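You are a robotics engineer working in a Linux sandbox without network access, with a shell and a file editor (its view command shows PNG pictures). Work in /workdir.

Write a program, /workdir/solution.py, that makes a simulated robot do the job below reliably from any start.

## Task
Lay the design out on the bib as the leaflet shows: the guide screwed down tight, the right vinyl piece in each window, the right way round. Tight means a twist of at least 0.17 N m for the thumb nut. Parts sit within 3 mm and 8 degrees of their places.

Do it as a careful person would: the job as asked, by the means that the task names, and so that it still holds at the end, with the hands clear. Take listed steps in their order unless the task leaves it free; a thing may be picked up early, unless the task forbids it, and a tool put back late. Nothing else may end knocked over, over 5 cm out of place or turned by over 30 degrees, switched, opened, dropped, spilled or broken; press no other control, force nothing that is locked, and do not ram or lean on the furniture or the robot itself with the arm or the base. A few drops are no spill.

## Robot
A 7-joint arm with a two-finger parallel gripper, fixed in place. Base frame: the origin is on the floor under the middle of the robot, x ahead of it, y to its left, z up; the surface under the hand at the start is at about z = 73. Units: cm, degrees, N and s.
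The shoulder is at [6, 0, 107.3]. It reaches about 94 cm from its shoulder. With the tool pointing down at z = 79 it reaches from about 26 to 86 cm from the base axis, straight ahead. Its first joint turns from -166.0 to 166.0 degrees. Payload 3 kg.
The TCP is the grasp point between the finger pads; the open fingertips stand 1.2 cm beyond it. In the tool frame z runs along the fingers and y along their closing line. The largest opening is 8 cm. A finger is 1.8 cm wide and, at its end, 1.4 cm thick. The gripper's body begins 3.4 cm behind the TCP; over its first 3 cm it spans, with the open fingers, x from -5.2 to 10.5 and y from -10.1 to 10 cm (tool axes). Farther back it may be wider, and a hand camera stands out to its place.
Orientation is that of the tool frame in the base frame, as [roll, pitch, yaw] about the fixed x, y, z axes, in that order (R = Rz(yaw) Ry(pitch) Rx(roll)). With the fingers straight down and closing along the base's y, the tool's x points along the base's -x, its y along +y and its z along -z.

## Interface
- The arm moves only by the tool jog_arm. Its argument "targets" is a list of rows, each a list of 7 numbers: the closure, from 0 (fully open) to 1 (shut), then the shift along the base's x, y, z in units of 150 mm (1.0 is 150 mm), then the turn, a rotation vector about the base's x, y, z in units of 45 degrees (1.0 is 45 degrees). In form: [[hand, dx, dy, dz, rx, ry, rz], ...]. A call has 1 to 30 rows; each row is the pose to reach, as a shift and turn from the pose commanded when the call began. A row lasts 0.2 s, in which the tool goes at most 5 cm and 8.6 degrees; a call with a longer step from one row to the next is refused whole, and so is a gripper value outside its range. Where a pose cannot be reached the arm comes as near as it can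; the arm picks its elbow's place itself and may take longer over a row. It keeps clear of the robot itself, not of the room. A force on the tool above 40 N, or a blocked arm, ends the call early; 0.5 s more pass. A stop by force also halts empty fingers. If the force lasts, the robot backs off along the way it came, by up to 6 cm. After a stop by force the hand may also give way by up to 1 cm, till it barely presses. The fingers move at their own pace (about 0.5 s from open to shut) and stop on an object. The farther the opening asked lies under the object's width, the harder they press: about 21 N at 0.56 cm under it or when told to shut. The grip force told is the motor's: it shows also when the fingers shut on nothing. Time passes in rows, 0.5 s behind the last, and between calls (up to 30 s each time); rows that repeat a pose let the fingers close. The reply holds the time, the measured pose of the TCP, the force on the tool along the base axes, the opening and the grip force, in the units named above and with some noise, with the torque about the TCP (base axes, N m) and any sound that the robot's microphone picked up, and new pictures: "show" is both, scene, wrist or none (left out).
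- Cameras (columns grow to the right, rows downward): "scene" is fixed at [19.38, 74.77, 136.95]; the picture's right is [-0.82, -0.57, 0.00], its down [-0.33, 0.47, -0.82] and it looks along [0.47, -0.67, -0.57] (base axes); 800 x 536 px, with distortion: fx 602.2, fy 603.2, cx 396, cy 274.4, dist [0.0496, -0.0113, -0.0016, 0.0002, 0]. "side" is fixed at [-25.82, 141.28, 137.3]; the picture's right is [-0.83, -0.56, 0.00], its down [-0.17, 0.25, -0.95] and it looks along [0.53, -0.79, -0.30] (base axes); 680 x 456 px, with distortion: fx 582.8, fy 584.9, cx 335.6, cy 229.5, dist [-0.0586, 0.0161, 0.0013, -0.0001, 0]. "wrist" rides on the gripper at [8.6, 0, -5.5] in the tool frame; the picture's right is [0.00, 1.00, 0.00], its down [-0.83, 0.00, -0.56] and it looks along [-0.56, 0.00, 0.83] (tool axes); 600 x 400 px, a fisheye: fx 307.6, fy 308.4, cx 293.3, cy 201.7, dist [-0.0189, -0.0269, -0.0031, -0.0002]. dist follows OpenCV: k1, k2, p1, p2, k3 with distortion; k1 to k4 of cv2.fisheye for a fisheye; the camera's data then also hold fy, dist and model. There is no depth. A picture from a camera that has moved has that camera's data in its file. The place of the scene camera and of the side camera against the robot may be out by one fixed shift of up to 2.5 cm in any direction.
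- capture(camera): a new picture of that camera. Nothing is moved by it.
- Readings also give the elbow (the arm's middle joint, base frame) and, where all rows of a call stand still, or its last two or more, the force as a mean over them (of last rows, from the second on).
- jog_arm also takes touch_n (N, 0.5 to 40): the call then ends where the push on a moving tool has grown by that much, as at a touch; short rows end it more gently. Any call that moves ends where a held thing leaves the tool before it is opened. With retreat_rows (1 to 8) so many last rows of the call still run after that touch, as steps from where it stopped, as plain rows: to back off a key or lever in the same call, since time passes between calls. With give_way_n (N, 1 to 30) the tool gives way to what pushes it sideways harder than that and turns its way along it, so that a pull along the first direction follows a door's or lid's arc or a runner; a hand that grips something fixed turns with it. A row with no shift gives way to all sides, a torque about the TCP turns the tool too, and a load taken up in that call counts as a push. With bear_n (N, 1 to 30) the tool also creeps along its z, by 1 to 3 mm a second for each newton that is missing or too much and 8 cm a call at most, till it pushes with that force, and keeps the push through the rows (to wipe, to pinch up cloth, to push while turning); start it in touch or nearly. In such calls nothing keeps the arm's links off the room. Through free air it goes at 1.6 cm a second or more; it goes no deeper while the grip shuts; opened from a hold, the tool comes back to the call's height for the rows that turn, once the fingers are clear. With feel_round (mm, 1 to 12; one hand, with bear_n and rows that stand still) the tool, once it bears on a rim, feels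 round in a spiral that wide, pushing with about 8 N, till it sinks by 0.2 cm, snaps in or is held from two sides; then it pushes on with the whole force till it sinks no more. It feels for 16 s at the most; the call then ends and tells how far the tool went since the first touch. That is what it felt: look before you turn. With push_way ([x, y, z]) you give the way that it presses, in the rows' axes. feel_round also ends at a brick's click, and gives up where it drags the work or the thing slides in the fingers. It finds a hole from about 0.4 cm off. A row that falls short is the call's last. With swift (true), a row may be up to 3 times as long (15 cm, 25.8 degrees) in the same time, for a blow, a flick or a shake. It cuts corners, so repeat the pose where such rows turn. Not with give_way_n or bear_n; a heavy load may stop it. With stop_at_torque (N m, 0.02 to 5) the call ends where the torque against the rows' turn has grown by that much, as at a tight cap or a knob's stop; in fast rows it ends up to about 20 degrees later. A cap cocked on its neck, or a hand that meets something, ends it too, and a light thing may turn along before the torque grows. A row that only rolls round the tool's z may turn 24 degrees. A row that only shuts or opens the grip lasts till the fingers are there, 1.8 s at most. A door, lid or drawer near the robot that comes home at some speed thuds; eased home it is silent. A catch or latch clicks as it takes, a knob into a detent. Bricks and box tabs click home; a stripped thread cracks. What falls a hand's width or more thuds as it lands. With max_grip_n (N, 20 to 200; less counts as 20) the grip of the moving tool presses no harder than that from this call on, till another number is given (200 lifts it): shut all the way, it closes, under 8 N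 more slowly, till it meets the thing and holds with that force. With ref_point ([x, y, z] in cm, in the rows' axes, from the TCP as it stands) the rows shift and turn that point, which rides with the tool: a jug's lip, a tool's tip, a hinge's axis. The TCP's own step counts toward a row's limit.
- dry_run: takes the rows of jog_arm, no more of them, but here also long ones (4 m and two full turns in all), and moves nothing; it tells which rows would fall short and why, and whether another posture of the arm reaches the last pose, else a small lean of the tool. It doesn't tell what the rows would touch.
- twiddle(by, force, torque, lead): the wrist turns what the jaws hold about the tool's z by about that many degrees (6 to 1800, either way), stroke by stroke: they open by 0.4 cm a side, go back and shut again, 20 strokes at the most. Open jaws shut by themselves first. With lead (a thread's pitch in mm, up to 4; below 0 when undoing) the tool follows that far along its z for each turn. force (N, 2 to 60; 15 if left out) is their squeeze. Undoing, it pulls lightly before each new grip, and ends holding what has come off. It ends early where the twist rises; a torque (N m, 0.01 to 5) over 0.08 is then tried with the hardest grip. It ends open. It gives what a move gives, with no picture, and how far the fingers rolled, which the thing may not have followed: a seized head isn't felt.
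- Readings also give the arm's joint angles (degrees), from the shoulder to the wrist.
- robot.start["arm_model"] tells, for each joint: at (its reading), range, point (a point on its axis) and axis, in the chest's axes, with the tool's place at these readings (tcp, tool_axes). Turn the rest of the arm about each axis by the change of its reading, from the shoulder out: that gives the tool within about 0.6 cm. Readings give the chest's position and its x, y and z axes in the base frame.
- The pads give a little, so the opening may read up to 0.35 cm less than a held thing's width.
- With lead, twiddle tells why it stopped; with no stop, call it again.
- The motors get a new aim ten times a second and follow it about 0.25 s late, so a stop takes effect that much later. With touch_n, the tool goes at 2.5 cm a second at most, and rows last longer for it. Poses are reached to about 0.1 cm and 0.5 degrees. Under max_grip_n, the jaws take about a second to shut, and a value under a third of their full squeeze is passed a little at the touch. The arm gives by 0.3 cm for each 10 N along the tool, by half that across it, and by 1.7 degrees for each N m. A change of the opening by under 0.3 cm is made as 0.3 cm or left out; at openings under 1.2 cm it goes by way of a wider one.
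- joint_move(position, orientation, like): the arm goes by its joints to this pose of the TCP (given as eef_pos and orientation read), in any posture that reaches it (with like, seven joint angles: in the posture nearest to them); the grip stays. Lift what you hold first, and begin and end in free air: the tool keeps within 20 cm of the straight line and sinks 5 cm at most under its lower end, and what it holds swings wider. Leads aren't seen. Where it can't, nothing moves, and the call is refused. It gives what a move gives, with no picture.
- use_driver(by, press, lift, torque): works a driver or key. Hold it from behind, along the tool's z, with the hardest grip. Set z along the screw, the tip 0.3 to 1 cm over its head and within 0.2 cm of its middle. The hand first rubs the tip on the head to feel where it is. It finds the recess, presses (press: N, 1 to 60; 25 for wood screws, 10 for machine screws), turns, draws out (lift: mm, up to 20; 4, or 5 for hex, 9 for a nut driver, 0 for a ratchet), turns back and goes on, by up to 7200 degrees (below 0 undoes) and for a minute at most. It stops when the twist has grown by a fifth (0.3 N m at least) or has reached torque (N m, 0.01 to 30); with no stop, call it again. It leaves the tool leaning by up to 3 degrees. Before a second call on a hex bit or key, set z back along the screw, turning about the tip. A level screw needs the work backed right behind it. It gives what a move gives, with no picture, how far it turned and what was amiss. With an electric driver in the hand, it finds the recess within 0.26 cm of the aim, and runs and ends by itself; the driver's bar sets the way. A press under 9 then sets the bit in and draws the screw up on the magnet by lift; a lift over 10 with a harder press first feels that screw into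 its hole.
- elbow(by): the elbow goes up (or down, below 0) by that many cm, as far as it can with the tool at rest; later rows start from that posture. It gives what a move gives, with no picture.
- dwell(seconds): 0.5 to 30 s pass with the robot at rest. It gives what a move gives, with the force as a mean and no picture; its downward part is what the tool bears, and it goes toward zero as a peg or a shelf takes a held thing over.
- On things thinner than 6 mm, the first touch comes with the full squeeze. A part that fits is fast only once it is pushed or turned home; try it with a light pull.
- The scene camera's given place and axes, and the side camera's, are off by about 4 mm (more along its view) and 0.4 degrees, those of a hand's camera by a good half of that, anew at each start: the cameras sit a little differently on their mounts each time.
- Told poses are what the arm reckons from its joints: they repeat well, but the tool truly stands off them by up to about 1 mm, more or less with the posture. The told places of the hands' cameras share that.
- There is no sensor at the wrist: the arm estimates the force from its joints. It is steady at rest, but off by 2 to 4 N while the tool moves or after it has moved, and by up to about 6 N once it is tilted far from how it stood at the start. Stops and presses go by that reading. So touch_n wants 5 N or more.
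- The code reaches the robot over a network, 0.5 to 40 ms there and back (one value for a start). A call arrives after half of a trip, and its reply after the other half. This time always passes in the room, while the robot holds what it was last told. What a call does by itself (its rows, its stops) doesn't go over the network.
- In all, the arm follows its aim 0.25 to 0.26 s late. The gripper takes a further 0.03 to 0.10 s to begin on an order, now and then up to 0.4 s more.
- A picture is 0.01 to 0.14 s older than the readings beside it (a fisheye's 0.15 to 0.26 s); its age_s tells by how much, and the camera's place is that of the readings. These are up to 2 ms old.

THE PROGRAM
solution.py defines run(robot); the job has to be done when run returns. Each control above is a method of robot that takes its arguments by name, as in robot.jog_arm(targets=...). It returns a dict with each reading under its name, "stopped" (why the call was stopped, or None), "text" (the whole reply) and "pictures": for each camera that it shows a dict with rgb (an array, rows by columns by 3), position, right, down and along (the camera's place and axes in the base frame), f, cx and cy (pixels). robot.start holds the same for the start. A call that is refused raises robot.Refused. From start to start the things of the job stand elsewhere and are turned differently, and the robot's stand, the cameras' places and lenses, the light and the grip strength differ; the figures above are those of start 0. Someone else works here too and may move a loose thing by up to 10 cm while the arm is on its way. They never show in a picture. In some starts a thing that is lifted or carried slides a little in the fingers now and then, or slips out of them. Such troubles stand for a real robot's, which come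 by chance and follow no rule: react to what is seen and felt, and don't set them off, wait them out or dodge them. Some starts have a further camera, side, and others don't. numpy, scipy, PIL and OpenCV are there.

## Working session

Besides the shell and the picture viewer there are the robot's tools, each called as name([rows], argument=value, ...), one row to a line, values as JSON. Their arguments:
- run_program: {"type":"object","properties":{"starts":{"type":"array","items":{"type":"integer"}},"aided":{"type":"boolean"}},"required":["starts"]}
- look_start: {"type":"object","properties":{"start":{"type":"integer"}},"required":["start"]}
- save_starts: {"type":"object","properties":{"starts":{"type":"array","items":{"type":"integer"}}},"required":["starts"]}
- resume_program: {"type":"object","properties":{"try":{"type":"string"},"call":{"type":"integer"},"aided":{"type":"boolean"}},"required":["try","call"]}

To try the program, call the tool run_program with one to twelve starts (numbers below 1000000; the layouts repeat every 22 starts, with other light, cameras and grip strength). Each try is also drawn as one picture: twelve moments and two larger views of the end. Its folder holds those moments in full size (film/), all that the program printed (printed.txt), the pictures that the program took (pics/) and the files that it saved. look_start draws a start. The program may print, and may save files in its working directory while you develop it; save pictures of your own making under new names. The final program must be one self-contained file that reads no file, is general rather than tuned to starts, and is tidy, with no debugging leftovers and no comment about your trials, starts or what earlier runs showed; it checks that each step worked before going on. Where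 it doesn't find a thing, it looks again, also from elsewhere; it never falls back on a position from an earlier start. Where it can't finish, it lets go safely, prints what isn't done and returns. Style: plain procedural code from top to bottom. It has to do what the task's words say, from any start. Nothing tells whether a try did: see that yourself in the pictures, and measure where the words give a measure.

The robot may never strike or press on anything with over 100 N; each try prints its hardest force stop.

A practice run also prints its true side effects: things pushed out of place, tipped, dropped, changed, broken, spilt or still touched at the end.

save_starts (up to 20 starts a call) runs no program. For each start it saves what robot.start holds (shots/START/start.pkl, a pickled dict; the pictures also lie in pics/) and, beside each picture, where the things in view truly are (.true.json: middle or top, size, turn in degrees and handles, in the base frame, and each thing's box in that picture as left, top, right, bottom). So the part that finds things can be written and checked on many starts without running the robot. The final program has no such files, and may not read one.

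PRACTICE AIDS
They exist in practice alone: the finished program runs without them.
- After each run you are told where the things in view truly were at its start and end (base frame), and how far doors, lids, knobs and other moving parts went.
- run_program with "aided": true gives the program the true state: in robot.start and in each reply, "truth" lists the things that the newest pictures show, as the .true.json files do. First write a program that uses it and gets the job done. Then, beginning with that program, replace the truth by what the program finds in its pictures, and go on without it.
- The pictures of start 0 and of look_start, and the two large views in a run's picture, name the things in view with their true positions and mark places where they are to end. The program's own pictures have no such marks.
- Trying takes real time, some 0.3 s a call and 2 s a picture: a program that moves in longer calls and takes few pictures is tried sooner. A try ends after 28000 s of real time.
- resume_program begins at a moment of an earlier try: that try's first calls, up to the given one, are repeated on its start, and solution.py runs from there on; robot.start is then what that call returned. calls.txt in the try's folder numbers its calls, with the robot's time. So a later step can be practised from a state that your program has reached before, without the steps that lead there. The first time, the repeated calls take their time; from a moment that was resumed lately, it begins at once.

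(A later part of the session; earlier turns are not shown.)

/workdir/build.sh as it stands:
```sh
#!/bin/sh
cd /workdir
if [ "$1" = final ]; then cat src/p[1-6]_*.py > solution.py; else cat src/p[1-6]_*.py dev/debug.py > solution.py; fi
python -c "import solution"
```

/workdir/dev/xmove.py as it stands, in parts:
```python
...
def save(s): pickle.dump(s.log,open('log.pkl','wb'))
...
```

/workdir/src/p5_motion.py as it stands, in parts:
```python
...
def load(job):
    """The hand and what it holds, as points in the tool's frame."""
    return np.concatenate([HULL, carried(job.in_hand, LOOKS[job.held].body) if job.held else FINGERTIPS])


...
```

View /workdir/dev/a.png

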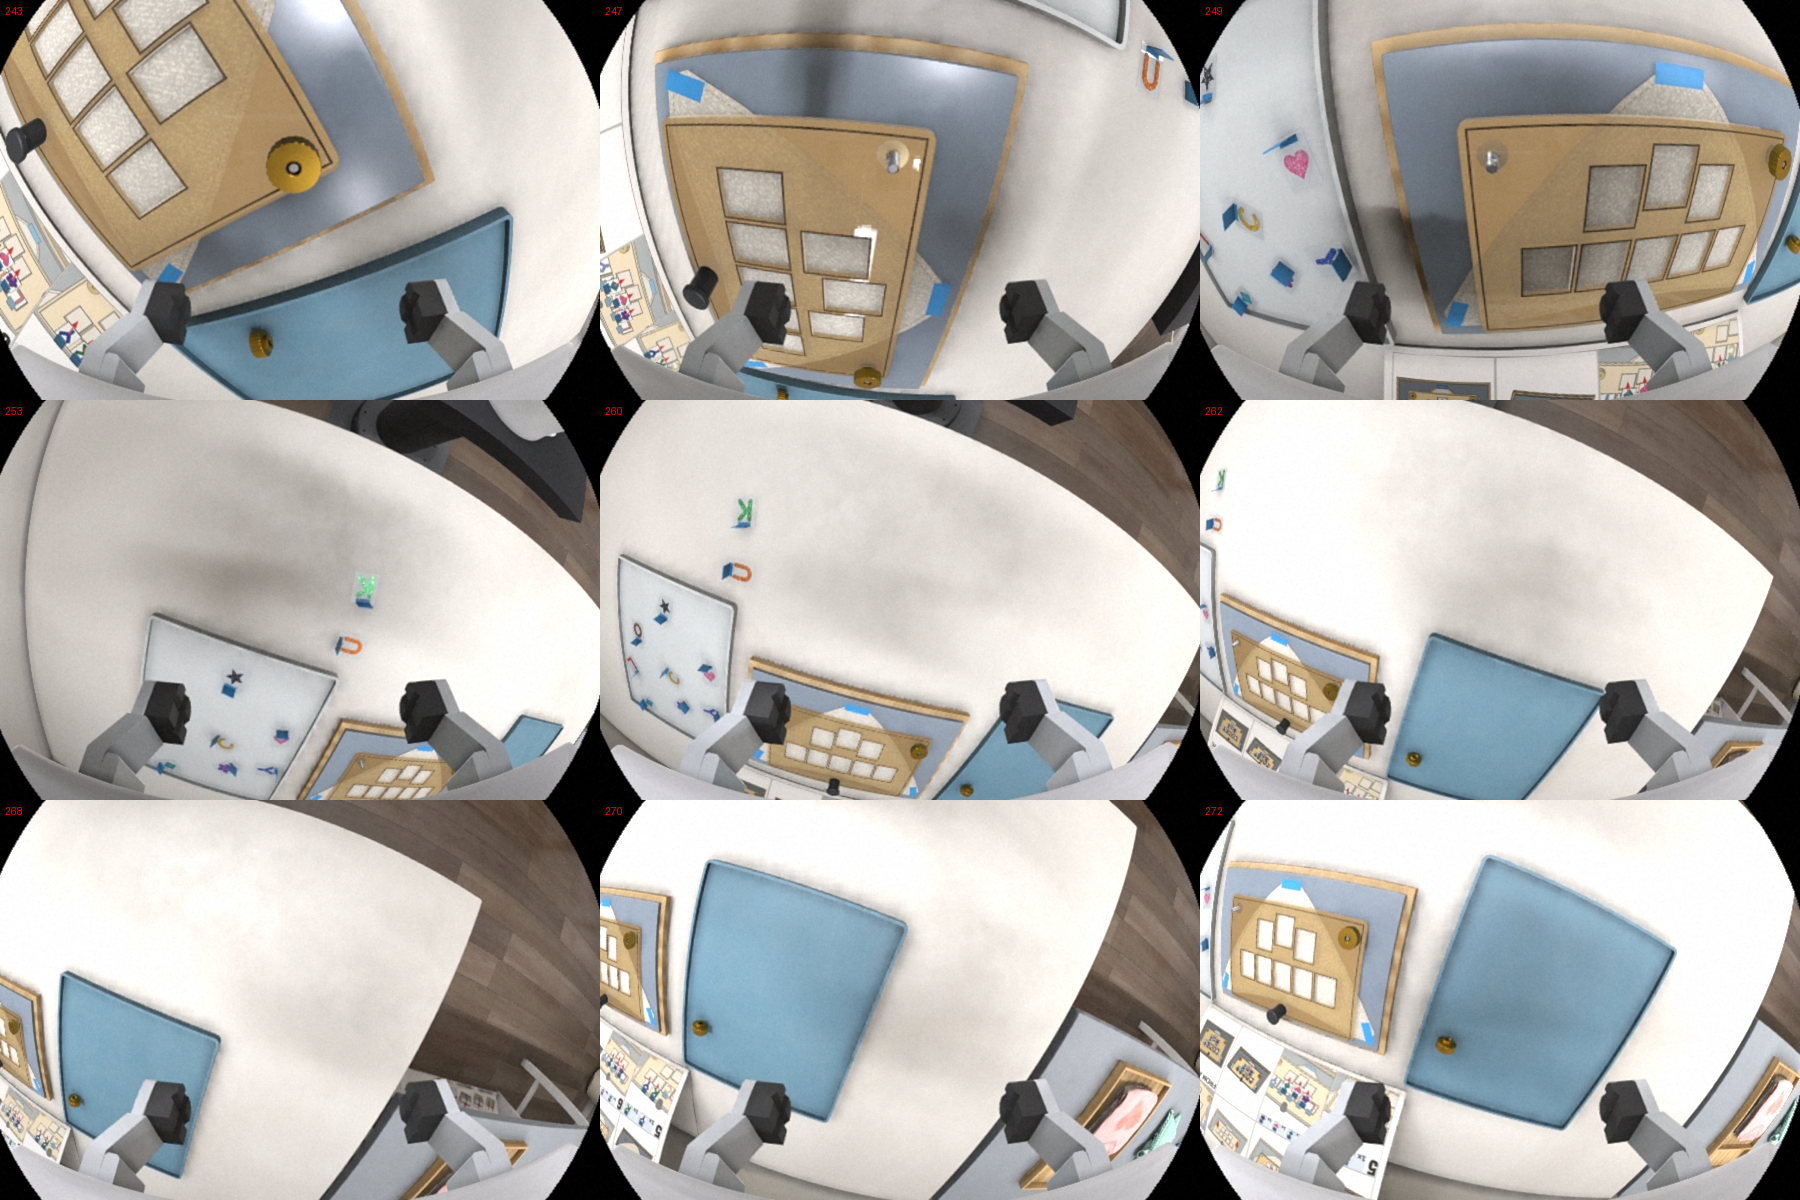

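```bash
cd /workdir && python - <<'E'
from PIL import Image, ImageDraw
import numpy as np, glob, os
ks=[135,139,142,148,155,157,162,166,170]
W=Image.new('RGB',(1800,1200))
for i,k in enumerate(ks):
    im=Image.open(f'runs/043_start2201/pics/{k:03d}_wrist.png').convert('RGB')
    ImageDraw.Draw(im).text((5,5),str(k),fill=(255,0,0))
    W.paste(im,(i%3*600,i//3*400))
W.save('dev/a.png')
E
```

```text
(no output)
```

View /workdir/dev/a.png

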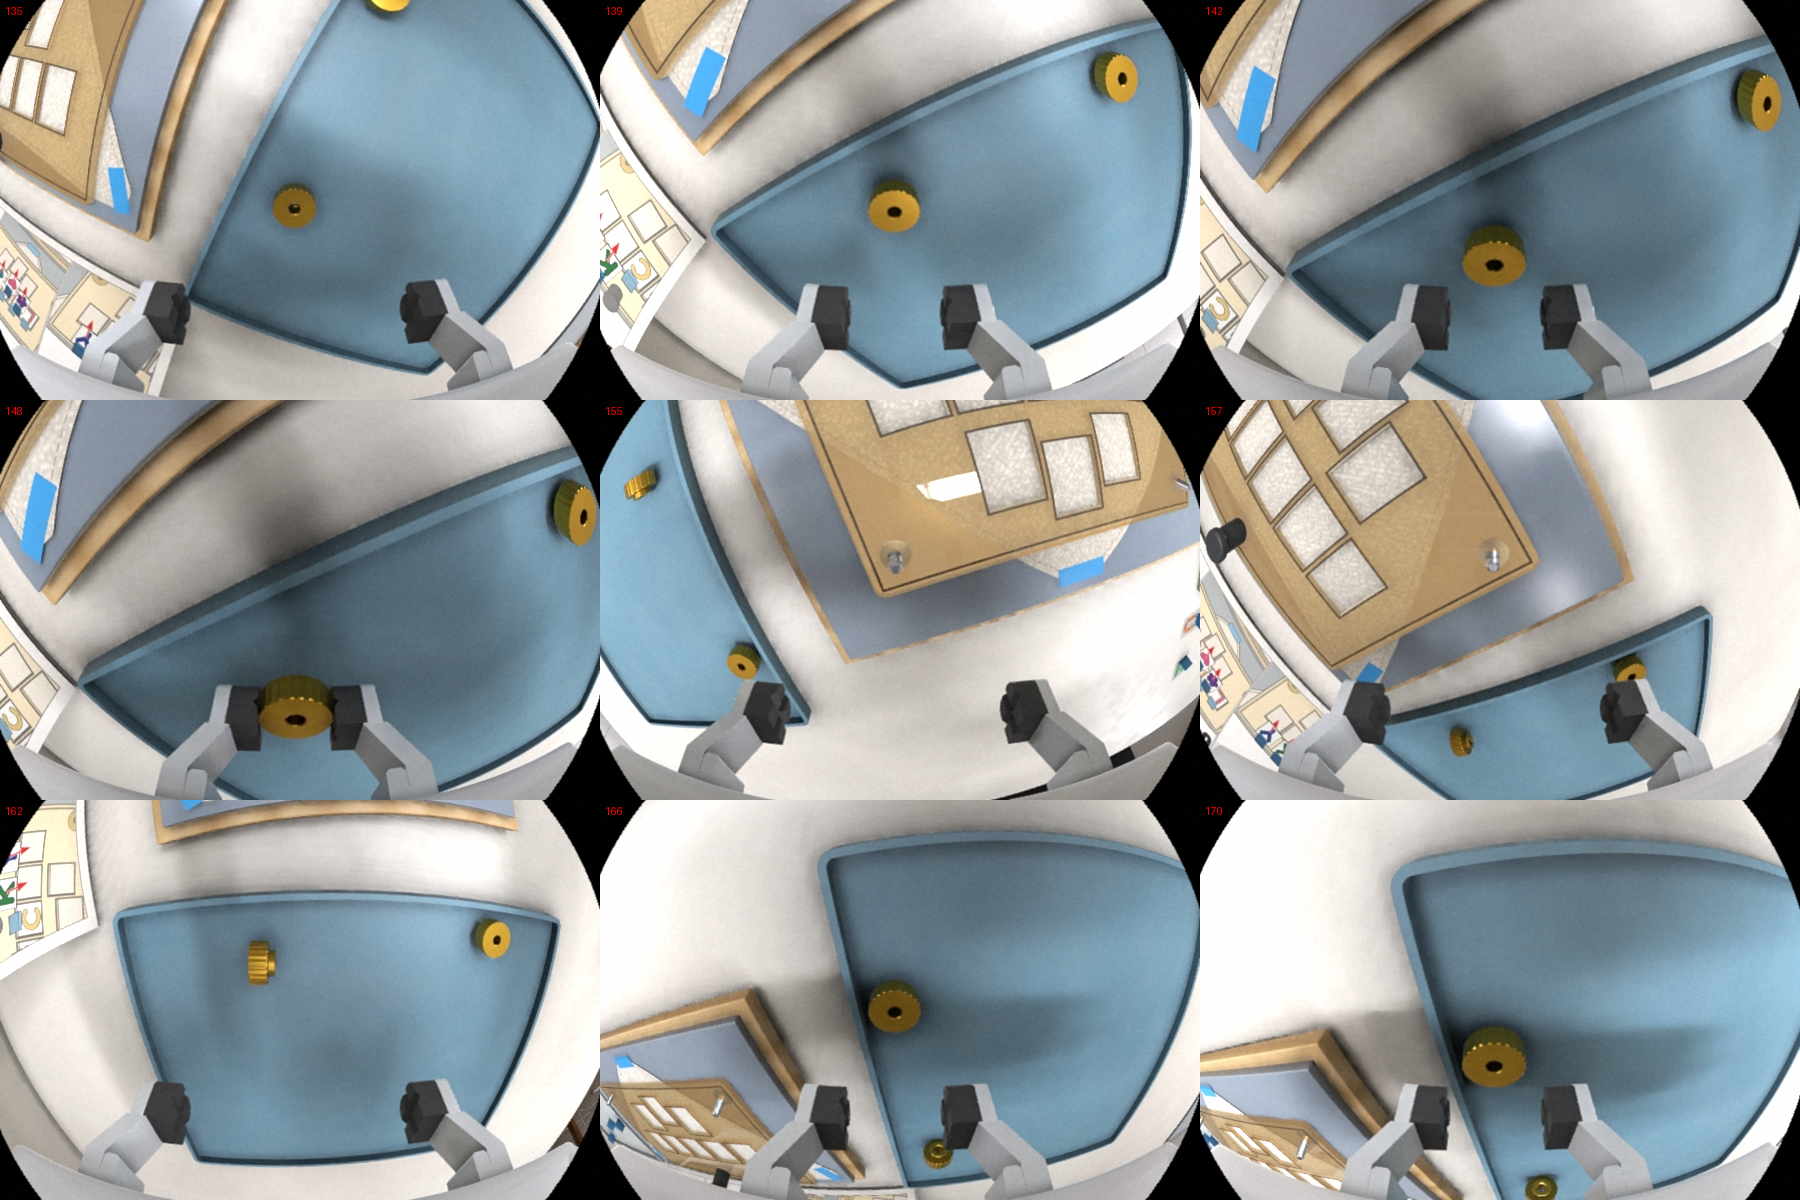

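```bash
cd /workdir && cp -r src src_bak_043 && cp solution.py final_043.py && ./build.sh && cat runs/043_start2202/printed.txt runs/043_start2208/printed.txt && grep -n twiddle runs/043_start2202/calls.txt && grep -c . runs/043_start2202/calls.txt && for s in 2200 2201 2202 2203 2204 2205 2206 2207 2208 2209 2210; do echo $s $(awk '{ if ($4=="twiddle") printf "%d ", $2-p; p=$2 }' runs/043_start$s/calls.txt); done
```

```text
Mishap: the nut does not get tight.
Mishap: the diamond is no longer where it was.
Done.
Mishap: the nut is no longer where it was.
Mishap: the nut does not go down into its place.
Done.
142:142 334.1 s twiddle
146:146 407.9 s twiddle
150:150 482.3 s twiddle
154:154 565.6 s twiddle
158:158 648.5 s twiddle
172:172 708.3 s twiddle
240:240 911.6 s twiddle
244:244 987.3 s twiddle
248:248 1026.4 s twiddle
569
2200 61 62 12 62 61 27
2201 62 61 13
2202 61 60 60 69 68 26 59 62 25
2203 60 60 47 60 60 55
2204 62 61 13 61 61 24
2205 61 61 13 61 61 11
2206 62 61 14 63 62 24
2207 61 60 12 60 60 12
2208 61 62 13 62 61 12
2209 63 63 51 63 63 12
2210 60 62 12 61 61 11
```

run_program(starts=[2202,2208], aided=true)

```text
start 2202: the program ran to its end; ended at 1453 s after 548 calls; force stops 0; side effects: none; picture: runs/044_start2202/film.png
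truly, at the start (base frame, cm): pressing jig middle [71.3, 9.7, 75.0], turned 81.0 degrees; vinyl letter middle [59.6, -30.3, 74.5], turned 111.0 degrees; vinyl letter middle [53.6, -7.8, 74.0], turned 146.0 degrees; vinyl heart motif middle [66.4, -15.8, 74.5], turned -80.0 degrees; vinyl letter middle [74.3, -32.1, 74.5], turned -29.0 degrees; vinyl letter middle [81.0, -30.5, 74.5], turned 15.0 degrees; vinyl diamond motif middle [73.6, -23.0, 74.5], turned -87.0 degrees; vinyl letter middle [77.0, -15.9, 74.5], turned 117.0 degrees; vinyl flower motif middle [83.5, -23.1, 74.5], turned 163.0 degrees; placement guide middle [68.7, 47.1, 75.0], turned -177.0 degrees; thumb nut middle [59.9, 33.4, 74.2], turned -157.0 degrees; thumb nut middle [76.3, 36.1, 74.2], turned 26.0 degrees; vinyl star motif middle [59.2, -23.0, 74.5], turned -98.0 degrees; transfer tray middle [70.0, -23.0, 73.6], turned -90.0 degrees; vinyl ring motif middle [66.4, -30.2, 74.5], turned -85.0 degrees
truly, at the end (base frame, cm): pressing jig middle [71.3, 9.7, 75.0], turned 81.0 degrees; vinyl letter middle [68.6, 13.7, 76.4], turned 81.0 degrees; vinyl letter middle [67.4, 6.6, 76.4], turned 81.0 degrees; vinyl heart motif middle [74.1, 9.2, 76.4], turned 81.0 degrees; vinyl letter middle [69.2, 17.2, 76.4], turned 81.0 degrees; vinyl letter middle [66.9, 3.1, 76.4], turned 81.0 degrees; vinyl diamond motif middle [73.6, 12.9, 76.4], turned 81.0 degrees; vinyl letter middle [68.0, 10.1, 76.4], turned 81.0 degrees; vinyl flower motif middle [72.4, 5.8, 76.4], turned 81.0 degrees; placement guide middle [69.8, 9.9, 76.9], turned 81.0 degrees; thumb nut middle [77.3, 19.1, 76.5], turned 162.0 degrees; thumb nut middle [74.1, -1.1, 76.5], turned -148.0 degrees; vinyl star motif middle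 [59.2, -23.0, 74.5], turned -98.0 degrees
Mishap: the nut is no longer where it was.
Done.

start 2208: the program ran to its end; ended at 1360 s after 545 calls; force stops 0; side effects: none; picture: runs/044_start2208/film.png
truly, at the start (base frame, cm): pressing jig middle [66.9, 11.2, 75.0], turned -91.0 degrees; vinyl letter middle [37.6, -18.6, 74.0], turned -51.0 degrees; vinyl letter middle [47.5, -7.1, 74.0], turned 84.0 degrees; vinyl heart motif middle [81.4, -15.2, 74.5], turned -100.0 degrees; vinyl letter middle [76.0, -32.8, 74.5], turned -25.0 degrees; vinyl letter middle [63.9, -14.7, 74.5], turned 173.0 degrees; vinyl diamond motif middle [77.3, -26.3, 74.5], turned 42.0 degrees; vinyl letter middle [83.2, -31.8, 74.5], turned -66.0 degrees; vinyl flower motif middle [78.7, -20.6, 74.5], turned 90.0 degrees; placement guide middle [69.3, 47.4, 75.0], turned 176.0 degrees; thumb nut middle [63.5, 35.5, 74.2], turned 86.0 degrees; thumb nut middle [72.3, 34.3, 74.2], turned -66.0 degrees
truly, at the end (base frame, cm): pressing jig middle [66.8, 11.2, 75.0], turned -91.0 degrees; vinyl letter middle [70.0, 7.6, 76.4], turned -90.0 degrees; vinyl letter middle [70.1, 14.8, 76.4], turned -91.0 degrees; vinyl heart motif middle [63.8, 11.2, 76.4], turned -90.0 degrees; vinyl letter middle [70.0, 3.9, 76.4], turned -91.0 degrees; vinyl letter middle [70.0, 18.3, 76.4], turned -91.0 degrees; vinyl diamond motif middle [65.0, 7.5, 76.4], turned -90.0 degrees; vinyl letter middle [70.0, 11.2, 76.4], turned -91.0 degrees; vinyl flower motif middle [65.1, 14.8, 76.4], turned -90.0 degrees; placement guide middle [68.2, 11.1, 76.9], turned -90.0 degrees; thumb nut middle [62.2, 1.0, 76.5], turned 58.0 degrees; thumb nut middle [62.4, 21.4, 76.5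], turned -86.0 degrees; vinyl star motif middle [59.2, -23.0, 74.5], turned -98.0 degrees
Mishap: the U is no longer where it was.
Done.
```

```bash
cd /workdir && grep -E "TW|PULL|JAWS|PRINT|==" runs/044_start2202/trace.txt | cut -c1-330 | head -50; grep -E "TW |PULL|JAWS|PRINT" runs/044_start2208/trace.txt | cut -c1-330 | head -50; cat dev/xlib.py | head -60; sed -n 120,180p runs/043_start2202/calls.txt | tr '\n' ';'
```

```text
== get_bearings () call 0 clock 0.0
== calibrate () call 26 clock 46.0
== seat_guide () call 57 clock 106.0
== fasten ((-10.2, -5.8),) call 97 clock 185.4
PRINT Mishap: the nut is no longer where it was.
  TW [1070.0, None, [74.12, -1.12, 77.59], [22.9, 51.6, -27.3, 92.6, 30.2, 43.5, 108.7], 3.85]
  TW after () False [-2.7, 44.5, 1.9, 95.1, -1.1, 40.3, -28.3]
  TW [1050.0, None, [74.14, -1.12, 77.56], [19.0, 50.3, -23.0, 92.5, 26.7, 43.1, 106.7], 3.85]
  TW after () False [-4.4, 44.5, 4.0, 95.0, -5.4, 40.4, -26.3]
  TW [505.0, None, [74.12, -1.04, 77.74], [-9.2, 47.3, 9.3, 93.7, -10.4, 39.9, -47.3], 3.77]
  TW after () False [-9.2, 44.9, 9.3, 94.6, -9.7, 41.4, -45.7]
  TW [196.0, 'the twist at the wrist rose to the torque asked for', [74.09, -1.1, 77.79], [-3.3, 46.7, 2.7, 94.1, -3.1, 39.3, -15.9], 3.77]
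  TW after () True [-8.1, 44.7, 8.1, 94.8, -9.1, 41.2, -41.5]
  PULL before [('press', [71.3, 9.7], 81.0), ('thumb', [74.1, -1.1], -145.0)]
  JAWS 0 {'max_grip_n': 35} 26.9 2.35 [0.5, 0.17, 2.42]
  JAWS 3.6 {'max_grip_n': 200} 0.1 3.6 [2.08, -1.01, -1.62]
  JAWS 0 {'max_grip_n': 35} 26.7 2.35 [-0.28, 0.28, 0.82]
  JAWS 3.6 {'max_grip_n': 200} 0.1 3.6 [1.79, 0.3, 0.92]
  JAWS 0 {'max_grip_n': 35} 26.7 2.35 [0.39, 1.3, -0.7]
  JAWS 3.6 {'max_grip_n': 200} 0.0 3.6 [1.72, 0.23, -0.34]
  PULL after  [('press', [71.3, 9.7], 81.0), ('thumb', [74.1, -1.1], -148.0)]
== fasten ((10.2, -5.8),) call 195 clock 613.6
  TW [1060.0, None, [77.27, 19.05, 77.46], [27.7, 58.5, -17.5, 74.9, 19.7, 49.6, 105.2], 3.8]
  TW after () False [8.3, 54.8, 8.9, 76.2, -9.6, 49.7, -30.7]
  TW [1050.0, None, [77.26, 19.09, 77.44], [27.8, 58.2, -17.2, 75.4, 18.9, 48.6, 105.7], 3.77]
  TW after () False [7.6, 55.2, 9.9, 75.6, -9.9, 50.2, -31.1]
  TW [220.0, 'the twist at the wrist rose to the torque asked for', [77.25, 19.03, 77.67], [-6.2, 61.9, 30.1, 73.5, -33.2, 53.7, -147.9], 3.8]
  TW after () True [4.6, 55.1, 13.8, 76.5, -14.0, 49.9, -53.8]
  PULL before [('press', [71.3, 9.7], 81.0), ('thumb', [77.3, 19.0], 166.0), ('thumb', [74.1, -1.1], -148.0)]
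  JAWS 0 {'max_grip_n': 35} 26.7 2.4 [0.53, 0.14, 0.56]
  JAWS 3.6 {'max_grip_n': 200} 0.0 3.55 [0.98, -0.42, 0.66]
  JAWS 0 {'max_grip_n': 35} 26.8 2.4 [0.45, 1.17, -1.2]
  JAWS 3.6 {'max_grip_n': 200} 0.0 3.55 [1.89, -0.34, -0.63]
  JAWS 0 {'max_grip_n': 35} 26.5 2.4 [2.59, 0.51, -0.53]
  JAWS 3.6 {'max_grip_n': 200} 0.1 3.55 [2.65, 0.32, 1.49]
  PULL after  [('press', [71.3, 9.7], 81.0), ('thumb', [77.3, 19.1], 162.0), ('thumb', [74.1, -1.1], -148.0)]
== lay_piece ('L',) call 272 clock 949.0
== lay_piece ('U',) call 305 clock 1007.2
== lay_piece ('C',) call 338 clock 1066.8
== lay_piece ('K',) call 374 clock 1132.2
== lay_piece ('Y',) call 407 clock 1194.0
== lay_piece ('flower',) call 440 clock 1252.8
== lay_piece ('heart',) call 473 clock 1314.7
== lay_piece ('diamond',) call 506 clock 1374.7
== review () call 539 clock 1434.9
PRINT Done.
== withdraw () call 545 clock 1446.6
  TW [1080.0, None, [62.45, 21.43, 77.35], [45.7, 40.8, -24.4, 112.1, 30.0, 33.6, 116.0], 3.79]
  TW after () False [21.4, 34.5, -0.6, 114.6, 0.2, 30.8, -23.2]
  TW [1060.0, None, [62.41, 21.39, 77.46], [44.8, 40.2, -23.4, 112.7, 28.2, 32.5, 119.4], 3.77]
  TW after () False [25.3, 34.4, -4.4, 114.4, 4.9, 31.5, -24.3]
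  TW [72.0, 'the twist at the wrist rose to the torque asked for', [62.44, 21.45, 77.71], [27.2, 36.8, -6.1, 113.9, 7.4, 29.5, -8.1], 3.79]
  TW after () True [19.4, 33.9, 1.4, 114.7, -1.0, 31.3, -39.9]
  PULL before [('press', [66.8, 11.2], -90.0), ('thumb', [62.4, 21.4], -78.0)]
  JAWS 0 {'max_grip_n': 35} 31.6 2.36 [1.93, -1.04, 2.07]
  JAWS 3.6 {'max_grip_n': 200} 0.0 3.55 [2.98, -0.2, 1.76]
  JAWS 0 {'max_grip_n': 35} 32.0 2.4 [1.44, -0.71, 0.16]
  JAWS 3.6 {'max_grip_n': 200} 0.2 3.55 [1.62, -1.19, 1.16]
  JAWS 0 {'max_grip_n': 35} 32.5 2.41 [2.25, -1.55, 0.17]
  JAWS 3.6 {'max_grip_n': 200} 0.1 3.55 [1.33, -1.97, 0.94]
  PULL after  [('press', [66.8, 11.2], -90.0), ('thumb', [62.4, 21.4], -86.0)]
  TW [1080.0, None, [62.2, 1.01, 77.42], [30.5, 36.7, -27.0, 121.5, 35.3, 28.8, 111.0], 3.84]
  TW after () False [3.9, 29.8, -2.6, 123.0, 2.4, 28.0, -21.9]
  TW [1060.0, None, [62.18, 0.98, 77.46], [31.5, 37.1, -28.0, 121.1, 34.5, 29.8, 116.6], 3.83]
  TW after () False [10.4, 29.9, -8.7, 123.6, 10.1, 27.1, -24.5]
  TW [22.0, 'the twist at the wrist rose to the torque asked for', [62.27, 1.02, 77.75], [15.5, 32.9, -13.1, 122.6, 16.2, 25.9, -1.6], 3.77]
  TW after () True [6.5, 29.4, -5.0, 123.6, 5.7, 27.3, -38.8]
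  PULL before [('press', [66.8, 11.2], -91.0), ('thumb', [62.2, 1.0], 67.0), ('thumb', [62.4, 21.4], -86.0)]
  JAWS 0 {'max_grip_n': 35} 32.0 2.4 [0.67, -1.97, 1.49]
  JAWS 3.6 {'max_grip_n': 200} 0.0 3.57 [1.49, -0.98, 2.29]
  JAWS 0 {'max_grip_n': 35} 32.0 2.4 [-0.77, -0.87, -0.46]
  JAWS 3.6 {'max_grip_n': 200} 0.1 3.6 [1.04, -3.49, 1.69]
  JAWS 0 {'max_grip_n': 35} 32.3 2.4 [1.32, -1.04, 0.13]
  JAWS 3.6 {'max_grip_n': 200} 0.1 3.6 [-0.08, -0.31, 0.68]
  PULL after  [('press', [66.8, 11.2], -91.0), ('thumb', [62.2, 1.0], 58.0), ('thumb', [62.4, 21.4], -86.0)]
PRINT Mishap: the U is no longer where it was.
PRINT Done.
import numpy as np, pickle
from scipy.spatial.transform import Rotation as Rot
def R_of(yaw,tilt=0,roll=0):
    return Rot.from_euler('z',yaw,degrees=True)*Rot.from_euler('y',-tilt,degrees=True)*Rot.from_euler('x',roll,degrees=True)*Rot.from_euler('xyz',[180,0,180],degrees=True)
S={}
def init(robot):
    S['robot']=robot; S['r']=robot.start; S['hand']=0; S['log']=[]
def cur():
    return np.array(S['r']['eef_pos']),Rot.from_euler('xyz',S['r']['orientation'],degrees=True)
def brief(r):
    return ' | '.join(l for l in r['text'].split('\n') if not l.startswith(('chest','elbow','joints allow')))
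def go(p=None,R=None,hand=None,step=3.5,rstep=8,hold=2,quiet=False,**kw):
    robot=S['robot']
    if hand is not None: S['hand']=hand
    if p is None: p=cur()[0]
    if R is None: R=cur()[1]
    p=np.array(p,float)
    for it in range(8):
        p0,R0=cur()
        d=p-p0; rv=(R*R0.inv()).as_rotvec(degrees=True)
        n=int(max(1,np.ceil(np.linalg.norm(d)/step),np.ceil(np.linalg.norm(rv)/rstep)))
        m=min(n,30-hold)
        rows=[[float(S['hand']),*map(float,d*k/n/15),*map(float,rv*k/n/45)] for k in range(1,m+1)]
        S['r']=r=robot.jog_arm(targets=rows+[rows[-1]]*hold,**kw)
        if m==n or r['stopped']: break
    if not quiet: print('go',p.round(2),brief(r))
    return r
def grip(w,n=4,**kw):
    S['hand']=1-w/8
    S['r']=r=S['robot'].jog_arm(targets=[[S['hand'],0,0,0,0,0,0]]*n,**kw); print('grip',w,brief(r)); return r
def snap(cam='wrist',tag=''):
    r=S['robot'].capture(camera=cam)
    S['log'].append(dict(tag=tag,cam=cam,pic=r['pictures'][cam],read={k:v for k,v in S['r'].items() if k not in('pictures',)},truth=r.get('truth')))
    pickle.dump(S['log'],open('log.pkl','wb'))
    return r
def look(p,R,hand=None,tag=''):
    go(p,R,hand,quiet=True); return snap(tag=tag)
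def truth(r,name):
    return [t for t in r['truth'] if name in t['name']]
def dry(p,R):
    p0,R0=cur(); d=np.array(p)-p0; rv=(R*R0.inv()).as_rotvec(degrees=True)
    return S['robot'].dry_run(targets=[[0,*map(float,d/15),*map(float,rv/45)]])
def view(t,dist,yaw,tilt,tag='',off=8,roll=0):
    R=R_of(yaw,tilt,roll); a=np.radians(34.2-off)
    d=R.apply([-np.sin(a),0,np.cos(a)])
    p=np.array(t,float)-d*dist-R.apply([8.56,0,-5.56])
    r=dry(p,R)
    if 'every row' not in r['text']: print('skip',tag,p,r['text']); return
    print(tag,p.round(1)); return look(p,R,tag=tag)
def frame(x,y,z,yaw):
    R=Rot.from_euler('z',yaw,degrees=True); return lambda a,b,c=0: np.array([x,y,z])+R.apply([a,b,c])
def tell(name):
    r=S['r']
    for t in r.get('truth',[]):
        if name in t['name']: print('   TRUTH',t['name'],t['centre'],t['yaw'],t['tilt'],t['foot_top_z'])
def brief(r):
    skip=('chest','elbow','joints allow','joint angles','clock','ft_force')
    return ' | '.join(l for l in r['text'].split('\n') if not l.startswith(skip))
def fine(p,R,n=2):
    for _ in range(n): r=go(p,R,quiet=True,hold=3)
120 229.6 s jog_arm;121 231.1 s jog_arm;122 231.1 s capture;123 232.8 s jog_arm;124 237.1 s jog_arm;125 237.1 s capture;126 240.5 s jog_arm;127 240.5 s capture;128 242.0 s jog_arm;129 244.4 s jog_arm;130 246.1 s jog_arm;131 250.8 s jog_arm;132 252.6 s jog_arm;133 254.1 s jog_arm;134 257.4 s jog_arm;135 257.4 s capture;136 261.7 s jog_arm;137 261.7 s capture;138 263.5 s jog_arm;139 266.4 s jog_arm;140 267.9 s jog_arm;141 272.6 s jog_arm;142 334.1 s twiddle;143 338.2 s jog_arm;144 343.9 s jog_arm;145 347.8 s jog_arm;146 407.9 s twiddle;147 412.1 s jog_arm;148 417.8 s jog_arm;149 421.5 s jog_arm;150 482.3 s twiddle;151 486.4 s jog_arm;152 492.1 s jog_arm;153 496.0 s jog_arm;154 565.6 s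 twiddle;155 569.8 s jog_arm;156 575.5 s jog_arm;157 579.6 s jog_arm;158 648.5 s twiddle;159 652.6 s jog_arm;160 658.3 s jog_arm;161 660.0 s jog_arm;162 661.7 s jog_arm;163 666.0 s jog_arm;164 667.5 s jog_arm;165 667.5 s capture;166 671.9 s jog_arm;167 671.9 s capture;168 673.6 s jog_arm;169 675.1 s jog_arm;170 676.7 s jog_arm;171 681.4 s jog_arm;172 708.3 s twiddle;173 712.4 s jog_arm;174 718.1 s jog_arm;175 722.2 s jog_arm;176 723.9 s jog_arm;177 726.6 s jog_arm;178 728.3 s jog_arm;179 731.6 s jog_arm;180 733.4 s jog_arm;
```

```bash
cd /workdir && ls -lt dev/x*.py | head; grep -ln "moment\|twiddle" dev/x*.py; cat dev/x10.py; ls -d runs/* | tr '\n' ' ' | cut -c1-3000
```

```text
-rw-r--r-- 1 agent agent 1991 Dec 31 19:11 dev/xmove.py
-rw-r--r-- 1 agent agent 3208 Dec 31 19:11 dev/x10.py
-rw-r--r-- 1 agent agent 1517 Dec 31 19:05 dev/x9.py
-rw-r--r-- 1 agent agent 1028 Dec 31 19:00 dev/x8.py
-rw-r--r-- 1 agent agent 1017 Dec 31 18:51 dev/x7.py
-rw-r--r-- 1 agent agent  620 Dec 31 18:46 dev/x6.py
-rw-r--r-- 1 agent agent  628 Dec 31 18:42 dev/x5.py
-rw-r--r-- 1 agent agent  674 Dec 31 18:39 dev/x4.py
-rw-r--r-- 1 agent agent  777 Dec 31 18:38 dev/x3.py
-rw-r--r-- 1 agent agent 3130 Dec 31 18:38 dev/xlib.py
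dev/x4.py
dev/x5.py
dev/x6.py
def clearance(s,tool):
    P=carried(tool,HULL)
    d=np.maximum((86.4+(P[:,2]-73)*.52-P[:,0])*.887,abs(P[:,1]-s.ly)-21)
    j=carried(inverse(s.J),P); fl=np.where((abs(j[:,0])<17)&(abs(j[:,1])<12),77.3,75.5)
    return min(d.min(),(P[:,2]-fl).min())
def ok(s,tool):
    a,b=stretch(tool); return a<=0 and b<WIND_PLAY and clearance(s,tool)>.4
def plan(s,P,kind,turns=None):
    at,h={'p':((0,1.74,0),.85),'n':((0,0,0),.35),'k':((0,6.8,.38),.15)}[kind]
    C=[]
    for side in (0,180):
        for d in turns or (range(-70,71,5) if kind=='p' else range(-90,90,10)):
            for pitch in range(-39,40,3):
                c=abs(pitch)*.5+(pitch/10)**2+(abs(d)+(d/10)**2 if kind=='p' else abs(d)*.3 if kind=='k' else 0)
                C.append((c,side,d,pitch))
    for c,side,d,pitch in sorted(C):
        R=hand(heading(P[:3,0])+side+d,pitch)
        T=pose(carried(P,at)+UP*(h+.9*abs(np.sin(np.radians(pitch))))-1.2*R[:,2],R)
        if ok(s,T): return T,d,pitch
def tell(s,r,t):
    c=min([u for u in r['truth'] if u['name']==t['name']] or [None],key=lambda u:u and np.hypot(u['centre'][0]-t['centre'][0],u['centre'][1]-t['centre'][1]))
    return c
def brief(c): return c and (c['centre'],c['yaw'],c['tilt'])
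def run(robot):
    s=begin(robot)
    Y=(-33,-5,23,50)
    for x,pitch,ys in ((42,-15,Y),(62,-10,Y[::-1])):
        for y in ys: move(s,pose((x,y,100),hand(0,pitch))); snap(s,'scan')
    T=things(s)
    G=tp([t for t in T if 'placement' in t['name']][0]); s.J=J=tp([t for t in T if 'pressing' in t['name']][0])
    s.ly=[t for t in T if 'star' in t['name']][0]['centre'][1]+32.5
    az=heading(outward(G[:3,3]))
    for wind,pitch,d in ((0,-18,23),(-90,0,16),(-60,18,18),(10,0,15),(80,-20,22),(110,15,18),(185,0,16),(185,-22,22)):
        move(s,aimed(G[:3,3]+UP*.4,d,az+wind,pitch)); snap(s,'guide')
    for yaw,pitch,d in ((90,-10,22),(0,-10,22)):
        move(s,aimed(J[:3,3]+UP*2.3,d,yaw,pitch)); snap(s,'jig')
    for t in sorted([t for t in things(s) if ('nut' in t['name'] or 'vinyl' in t['name'] or 'placement' in t['name']) and 'star' not in t['name'] and 'ring' not in t['name']],key=lambda t:-t['centre'][1]):
        kind='n' if 'nut' in t['name'] else 'k' if 'placement' in t['name'] else 'p'
        P=tp(t)
        pl=plan(s,P,kind,[70,-70,90] if kind=='k' and s.ly<0 else None)
        if not pl: print('no plan',t['name']); continue
        g,d,pitch=pl
        tag=f"{t['name']}|{P[0,3]}|{P[1,3]}|{P[2,3]}|{t['yaw']}|{d}|{pitch}"
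        w=4 if kind!='p' else 1.4+1.8*abs(np.sin(np.radians(d)))
        jaws(s,w)
        travel(s,shifted(g,UP*7),82); c=tell(s,snap(s,tag+'|hover'),t)
        if not c or apart(tp(c),P)>.3: print('moved',tag); continue
        move(s,shifted(g,UP*2.5),2); snap(s,tag+'|near')
        move(s,g,1,touch_n=8); snap(s,tag+'|down')
        jaws(s,0,5); a=tell(s,snap(s,tag+'|shut'),t); gw=s.reading['grip_width'],s.reading['mean force']
        move(s,shifted(g,UP*3),1); b=tell(s,snap(s,tag+'|up'),t)
        move(s,shifted(g,UP*.05),1,touch_n=8); jaws(s,w); move(s,shifted(g,UP*6),2); c=tell(s,snap(s,tag+'|after'),t)
        if d or pitch or kind=='k': print(tag[6:],gw,brief(a),brief(b),brief(c))
    move(s,shifted(s.aim,UP*8))
    save(s)
runs/003_start3 runs/004_start0 runs/005_start0 runs/006_start0 runs/006_start15 runs/007_start0 runs/008_start0 runs/009_start0 runs/010_start0 runs/011_start0 runs/012_start0 runs/013_start0 runs/014_start0 runs/015_start1 runs/015_start10 runs/015_start12 runs/015_start14 runs/015_start20 runs/015_start4 runs/015_start5 runs/015_start9 runs/016_start10 runs/016_start12 runs/016_start18 runs/016_start20 runs/016_start23 runs/016_start9 runs/017_start1 runs/018_start1 runs/019_start1 runs/020_start1 runs/020_start2 runs/021_start20 runs/021_start3 runs/021_start9 runs/022_start9 runs/023_start9 runs/024_start9 runs/025_start9 runs/026_start9 runs/027_start9 runs/028_start9 runs/029_start9 runs/030_start9 runs/031_start9 runs/032_start10 runs/032_start15 runs/032_start9 runs/033_start110 runs/033_start111 runs/033_start114 runs/033_start115 runs/033_start116 runs/033_start117 runs/033_start118 runs/033_start122 runs/033_start123 runs/033_start128 runs/034_start122 runs/034_start134 runs/034_start139 runs/034_start140 runs/034_start143 runs/034_start146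 runs/034_start148 runs/034_start149 runs/034_start150 runs/034_start151 runs/034_start152 runs/034_start153 runs/035_start140 runs/036_start139 runs/037_start140 runs/038_start139 runs/039_start140 runs/040_start139 runs/041_start200 runs/041_start201 runs/041_start202 runs/041_start203 runs/041_start204 runs/041_start205 runs/041_start206 runs/041_start207 runs/041_start208 runs/041_start209 runs/041_start210 runs/041_start211 runs/042_start212 runs/042_start213 runs/042_start214 runs/042_start215 runs/042_start216 runs/042_start217 runs/043_start2200 runs/043_start2201 runs/043_start2202 runs/043_start2203 runs/043_start2204 runs/043_start2205 runs/043_start2206 runs/043_start2207 runs/043_start2208 runs/043_start2209 runs/043_start2210 runs/044_start2202 runs/044_start2208 
```

```bash
cd /workdir && for r in runs/035* runs/036* runs/037* runs/038* runs/039* runs/040*; do echo "## $r"; cut -c1-220 $r/printed.txt | head -22; done; tail -40 runs/040_start139/solution.py
```

```text
## runs/035_start140
[('press', 75.0, -91.0), ('thumb', 76.5, -3.0)]
1800 20 0.05 23.0 2 the twist at the wrist rose to the torque asked for -5.0 [('press', 75.0, -91.0), ('thumb', 76.5, -22.0)]
180 20 0.1 28.0 2 the twist at the wrist rose to the torque asked for -34.9 [('press', 75.0, -90.0), ('thumb', 76.5, -42.0)]
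180 20 0.15 11.0 2 the twist at the wrist rose to the torque asked for -32.0 [('press', 75.0, -90.0), ('thumb', 76.5, -46.0)]
180 20 0.17 61.0 4 the twist at the wrist rose to the torque asked for 23.9 [('press', 75.0, -90.0), ('thumb', 76.5, -48.0)]
180 20 0.19 61.0 4 the twist at the wrist rose to the torque asked for 26.5 [('press', 75.0, -90.0), ('thumb', 76.5, -49.0)]
180 20 0.19 180.0 5 None -33.7 [('press', 75.0, -90.0), ('thumb', 76.5, -50.0)]
60 20 0.26 60.0 1 None 7.0 [('press', 75.0, -90.0), ('thumb', 76.5, -50.0)]
180 20 0.22 180.0 2 None 117.5 [('press', 75.0, -90.0), ('thumb', 76.5, -51.0)]
180 20 0.24 167.0 4 the twist at the wrist rose to the torque asked for -22.0 [('press', 75.0, -90.0), ('thumb', 76.5, -51.0)]
180 20 0.26 180.0 2 None 111.4 [('press', 75.0, -90.0), ('thumb', 76.5, -52.0)]
180 20 0.3 180.0 3 None -21.6 [('press', 75.0, -90.0), ('thumb', 76.5, -52.0)]
180 20 0.35 180.0 2 None 112.7 [('press', 75.0, -90.0), ('thumb', 76.5, -52.0)]
## runs/036_start139
[('press', 75.0, -162.0), ('thumb', 76.5, 116.0)]
1800 20 0.05 18.0 2 the twist at the wrist rose to the torque asked for -8.3 [('press', 75.0, -162.0), ('thumb', 76.5, 96.0)]
180 20 0.1 12.0 2 the twist at the wrist rose to the torque asked for -24.4 [('press', 75.0, -162.0), ('thumb', 76.5, 87.0)]
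180 20 0.15 2.0 2 the twist at the wrist rose to the torque asked for -38.2 [('press', 75.0, -162.0), ('thumb', 76.5, 82.0)]
180 20 0.17 1.0 2 the twist at the wrist rose to the torque asked for -42.7 [('press', 75.0, -162.0), ('thumb', 76.5, 79.0)]
180 20 0.19 2.0 2 the twist at the wrist rose to the torque asked for -40.9 [('press', 75.0, -162.0), ('thumb', 76.5, 79.0)]
180 20 0.19 89.0 4 the twist at the wrist rose to the torque asked for 40.0 [('press', 75.0, -162.0), ('thumb', 76.5, 77.0)]
60 20 0.26 60.0 1 None 18.6 [('press', 75.0, -162.0), ('thumb', 76.5, 77.0)]
180 20 0.22 180.0 4 None -36.2 [('press', 75.0, -162.0), ('thumb', 76.5, 75.0)]
180 20 0.24 61.0 4 the twist at the wrist rose to the torque asked for 17.4 [('press', 75.0, -162.0), ('thumb', 76.5, 74.0)]
180 20 0.26 38.0 2 the twist at the wrist rose to the torque asked for -36.3 [('press', 75.0, -162.0), ('thumb', 76.5, 74.0)]
180 20 0.3 180.0 3 None 110.4 [('press', 75.0, -162.0), ('thumb', 76.5, 73.0)]
180 20 0.35 180.0 3 None -23.4 [('press', 75.0, -162.0), ('thumb', 76.5, 73.0)]
## runs/037_start140
[('press', -91.0), ('thumb', -3.0)]
20 23.2 Mz first 0.19, 1-4 0.177, 5-12 0.177, open 0.196 sd 0.005 -152.2 [('press', -91.0), ('thumb', -20.0)]
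10 22.8 Mz first 0.05, 1-4 -0.010, 5-12 0.001, open 0.021 sd 0.005 -142.3 [('press', -91.0), ('thumb', -31.0)]
5 22.9 Mz first 0.02, 1-4 -0.048, 5-12 -0.022, open -0.032 sd 0.004 -137.2 [('press', -91.0), ('thumb', -33.0)]
5 22.9 Mz first -0.06, 1-4 -0.105, 5-12 -0.083, open -0.075 sd 0.006 -137.2 [('press', -91.0), ('thumb', -33.0)]
5 23.3 Mz first 0.10, 1-4 -0.007, 5-12 0.084, open 0.029 sd 0.006 -137.3 [('press', -91.0), ('thumb', -33.0)]
5 23.1 Mz first -0.08, 1-4 -0.125, 5-12 -0.104, open -0.056 sd 0.005 -137.2 [('press', -91.0), ('thumb', -34.0)]
5 23.0 Mz first 0.03, 1-4 0.005, 5-12 0.008, open 0.083 sd 0.005 -137.2 [('press', -91.0), ('thumb', -34.0)]
10 23.5 Mz first 0.21, 1-4 0.130, 5-12 0.184, open 0.151 sd 0.003 -142.2 [('press', -91.0), ('thumb', -38.0)]
10 23.1 Mz first 0.12, 1-4 0.125, 5-12 0.086, open 0.116 sd 0.005 -142.1 [('press', -91.0), ('thumb', -38.0)]
20 23.1 Mz first 0.00, 1-4 -0.028, 5-12 -0.006, open -0.041 sd 0.005 -152.2 [('press', -91.0), ('thumb', -46.0)]
30 22.9 Mz first 0.17, 1-4 0.020, 5-12 0.062, open 0.033 sd 0.005 -162.3 [('press', -91.0), ('thumb', -50.0)]
40 23.3 Mz first 0.02, 1-4 -0.042, 5-12 -0.008, open -0.041 sd 0.006 -172.3 [('press', -91.0), ('thumb', -51.0)]
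## runs/038_start139
[('press', -162.0), ('thumb', 116.0)]
20 41.9 Mz first -0.09, 1-4 -0.085, 5-12 -0.110, open -0.099 sd 0.005 -157.0 [('press', -162.0), ('thumb', 97.0)]
10 41.8 Mz first -0.07, 1-4 -0.037, 5-12 -0.079, open -0.107 sd 0.008 -147.1 [('press', -162.0), ('thumb', 86.0)]
5 41.9 Mz first -0.07, 1-4 -0.092, 5-12 -0.100, open 0.079 sd 0.010 -142.0 [('press', -162.0), ('thumb', 82.0)]
5 41.8 Mz first 0.27, 1-4 0.098, 5-12 0.054, open 0.065 sd 0.010 -141.7 [('press', -162.0), ('thumb', 81.0)]
5 42.0 Mz first 0.21, 1-4 0.062, 5-12 0.020, open 0.021 sd 0.009 -141.7 [('press', -162.0), ('thumb', 81.0)]
5 42.5 Mz first 0.12, 1-4 -0.045, 5-12 -0.034, open -0.045 sd 0.008 -142.0 [('press', -162.0), ('thumb', 81.0)]
5 41.6 Mz first 0.05, 1-4 -0.045, 5-12 -0.073, open -0.058 sd 0.007 -141.8 [('press', -162.0), ('thumb', 81.0)]
10 42.6 Mz first 0.15, 1-4 -0.045, 5-12 -0.117, open -0.126 sd 0.008 -146.6 [('press', -162.0), ('thumb', 78.0)]
10 42.5 Mz first 0.33, 1-4 0.105, 5-12 0.071, open 0.058 sd 0.007 -146.8 [('press', -162.0), ('thumb', 77.0)]
20 42.2 Mz first 0.19, 1-4 0.035, 5-12 -0.005, open -0.097 sd 0.007 -156.5 [('press', -162.0), ('thumb', 70.0)]
30 42.4 Mz first 0.24, 1-4 0.050, 5-12 0.144, open -0.029 sd 0.009 -166.9 [('press', -162.0), ('thumb', 66.0)]
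40 42.0 Mz first 0.18, 1-4 0.070, 5-12 -0.079, open -0.037 sd 0.008 -176.7 [('press', -162.0), ('thumb', 65.0)]
## runs/039_start140
[('press', [66.8, 11.2], -91.0), ('thumb', [62.4, 21.4], -48.0)]
6 7 23.1 -0.05 [-0.2, -0.2, 0.3] None -151.6 [('thumb', [62.4, 21.4], -50.0)] []
6 7 23.1 -0.01 [1.0, 0.1, 0.5] None -151.5 [('thumb', [62.4, 21.4], -50.0)] []
6 7 22.7 -0.22 [-1.9, 0.3, 1.0] None -151.7 [('thumb', [62.4, 21.4], -51.0)] []
15 4 23.1 0.14 [0.0, -1.2, -0.1] None -169.5 [('thumb', [62.5, 21.4], -51.0)] []
15 4 22.6 0.14 [0.0, -0.6, 0.2] None -169.5 [('thumb', [62.5, 21.4], -51.0)] []
22 3 23.1 -0.06 [0.3, 0.4, 1.3] None -175.9 [('thumb', [62.5, 21.4], -51.0)] []
22 3 22.7 -0.12 [1.0, -0.1, 0.0] None -175.4 [('thumb', [62.5, 21.4], -51.0)] []
2 25 22.8 0.1 [-0.2, -0.2, 0.7] None -159.3 [('thumb', [62.5, 21.4], -52.0)] []
## runs/040_start139
[('press', [60.5, 7.0], -162.0), ('thumb', [68.7, 14.5], 79.0)]
6 7 24.1 0.29 [-1.2, 1.3, 1.5] None -156.5 [('thumb', [68.7, 14.5], 74.0)] []
6 7 23.4 0.34 [-1.4, 2.6, 0.3] None -156.3 [('thumb', [68.7, 14.5], 73.0)] []
6 7 23.8 0.34 [-1.1, 1.4, 0.1] None -156.3 [('thumb', [68.7, 14.5], 73.0)] []
15 4 22.5 0.09 [-0.8, 2.0, 2.8] None -174.9 [('thumb', [68.7, 14.5], 72.0)] []
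15 4 22.2 -0.1 [-1.3, 1.6, 2.0] None -174.8 [('thumb', [68.7, 14.5], 72.0)] []
22 3 23.2 0.0 [0.5, 3.1, -0.3] None 178.9 [('thumb', [68.8, 14.5], 72.0)] []
22 3 24.5 -0.02 [-0.3, 0.6, 0.6] None 179.0 [('thumb', [68.8, 14.5], 72.0)] []
2 25 27.8 0.21 [2.3, 2.8, 3.4] None -164.4 [('thumb', [68.8, 14.5], 71.0)] []
import numpy as np
def run(robot):
    def nut():
        c=robot.capture(camera='scene')
        return [(t['name'][:5],t['centre'][:2],t['yaw']) for t in c['truth'] if 'pressing' in t['name'] or ('nut' in t['name'] and t['centre'][2]>76)]
    print(nut())
    for step,n in ((6,7),(6,7),(6,7),(15,4),(15,4),(22,3),(22,3),(2,25)):
        robot.jog_arm(targets=[[1,0,0,0,0,0,0]]*4,max_grip_n=30)
        r=robot.jog_arm(targets=[[1,0,0,0,0,0,-step*j/45] for j in range(1,n+1)])
        robot.jog_arm(targets=[[.55,0,0,0,0,0,0]]*3)
        print(step,n,r['finger_force'],r['moment'][2],r['ft_force'],r['stopped'],r['orientation'][2],nut()[1:],[l for l in r['text'].split('\n') if 'sound' in l or 'crack' in l])
        robot.jog_arm(targets=[[.55,0,0,0,0,0,step*j/45] for j in range(1,n+1)])
```

```bash
cd /workdir && grep -n "twiddle" runs/043_start2208/calls.txt | tr '\n' ';'; echo; ls runs/043_start2208/pics | grep png | sort -n | tr '\n' ' ' | sed 's/_wrist.png//g' | cut -c1-700; echo; awk '$4=="capture"{printf "%s ", $1}' runs/043_start2208/calls.txt | cut -c1-700
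```

```text
139:139 328.5 s twiddle;143:143 404.8 s twiddle;147:147 431.9 s twiddle;296:296 780.0 s twiddle;300:300 855.4 s twiddle;304:304 881.4 s twiddle;
000_scene.png 000_side.png 000 005 013 015 023 026 028 031 033 039 043 047 051 054 058 062 066 074 081 085 090 094 098 104 108 111 113 123 128 130 135 139 142 148 152 154 163 165 204 206 210 212 217 221 224 229 231 236 240 243 248 251 254 259 264 269 275 280 285 300 302 306 310 314 319 322 324 333 335 371 373 377 382 385 390 394 396 401 405 407 412 416 419 424 428 430 435 440 442 446 450 453 458 464 466 472 476 478 482 486 489 494 498 500 506 510 512 519 523 526 531 535 537 543 547 549 553 557 560 565 569 571 577 581 583 587 591 594 599 603 605 610 614 617 621 625 628 633 638 640 645 650 652 657 659 

4 10 12 18 20 22 24 26 30 33 36 39 42 45 48 51 57 62 65 69 73 76 81 84 87 89 97 101 103 107 111 114 119 122 124 132 134 167 169 173 175 179 183 186 191 193 197 201 204 209 212 214 219 224 229 234 239 244 258 260 264 268 271 276 279 281 289 291 324 326 330 334 337 342 346 348 353 357 359 363 367 370 375 379 381 386 390 392 396 400 403 408 414 416 421 425 427 431 435 438 443 447 449 454 458 460 467 471 474 479 483 485 490 494 496 500 504 507 512 516 518 523 527 529 533 537 540 545 549 551 556 560 562 566 570 573 578 583 585 590 595 597 601 603 
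```

```bash
cd /workdir && python - <<'E'
from PIL import Image, ImageDraw
import numpy as np, glob, os, json
ks=[210,212,217,221,224,229,231,236,240,243,248,251,254,259,285,300,302,306,310,314,319,322,324,333]
W=Image.new('RGB',(1800,1200))
for i,k in enumerate(ks):
    im=Image.open(f'runs/043_start2208/pics/{k:03d}_wrist.png').convert('RGB').crop((100,100,500,400)).resize((300,225*4//3))
    j=json.load(open(f'runs/043_start2208/pics/{k:03d}_wrist.json'))
    ImageDraw.Draw(im).text((5,5),str(k)+str(j['position']),fill=(255,0,0))
    W.paste(im,(i%6*300,i//6*300))
W.save('dev/a.png')
E
```

```text
(no output)
```

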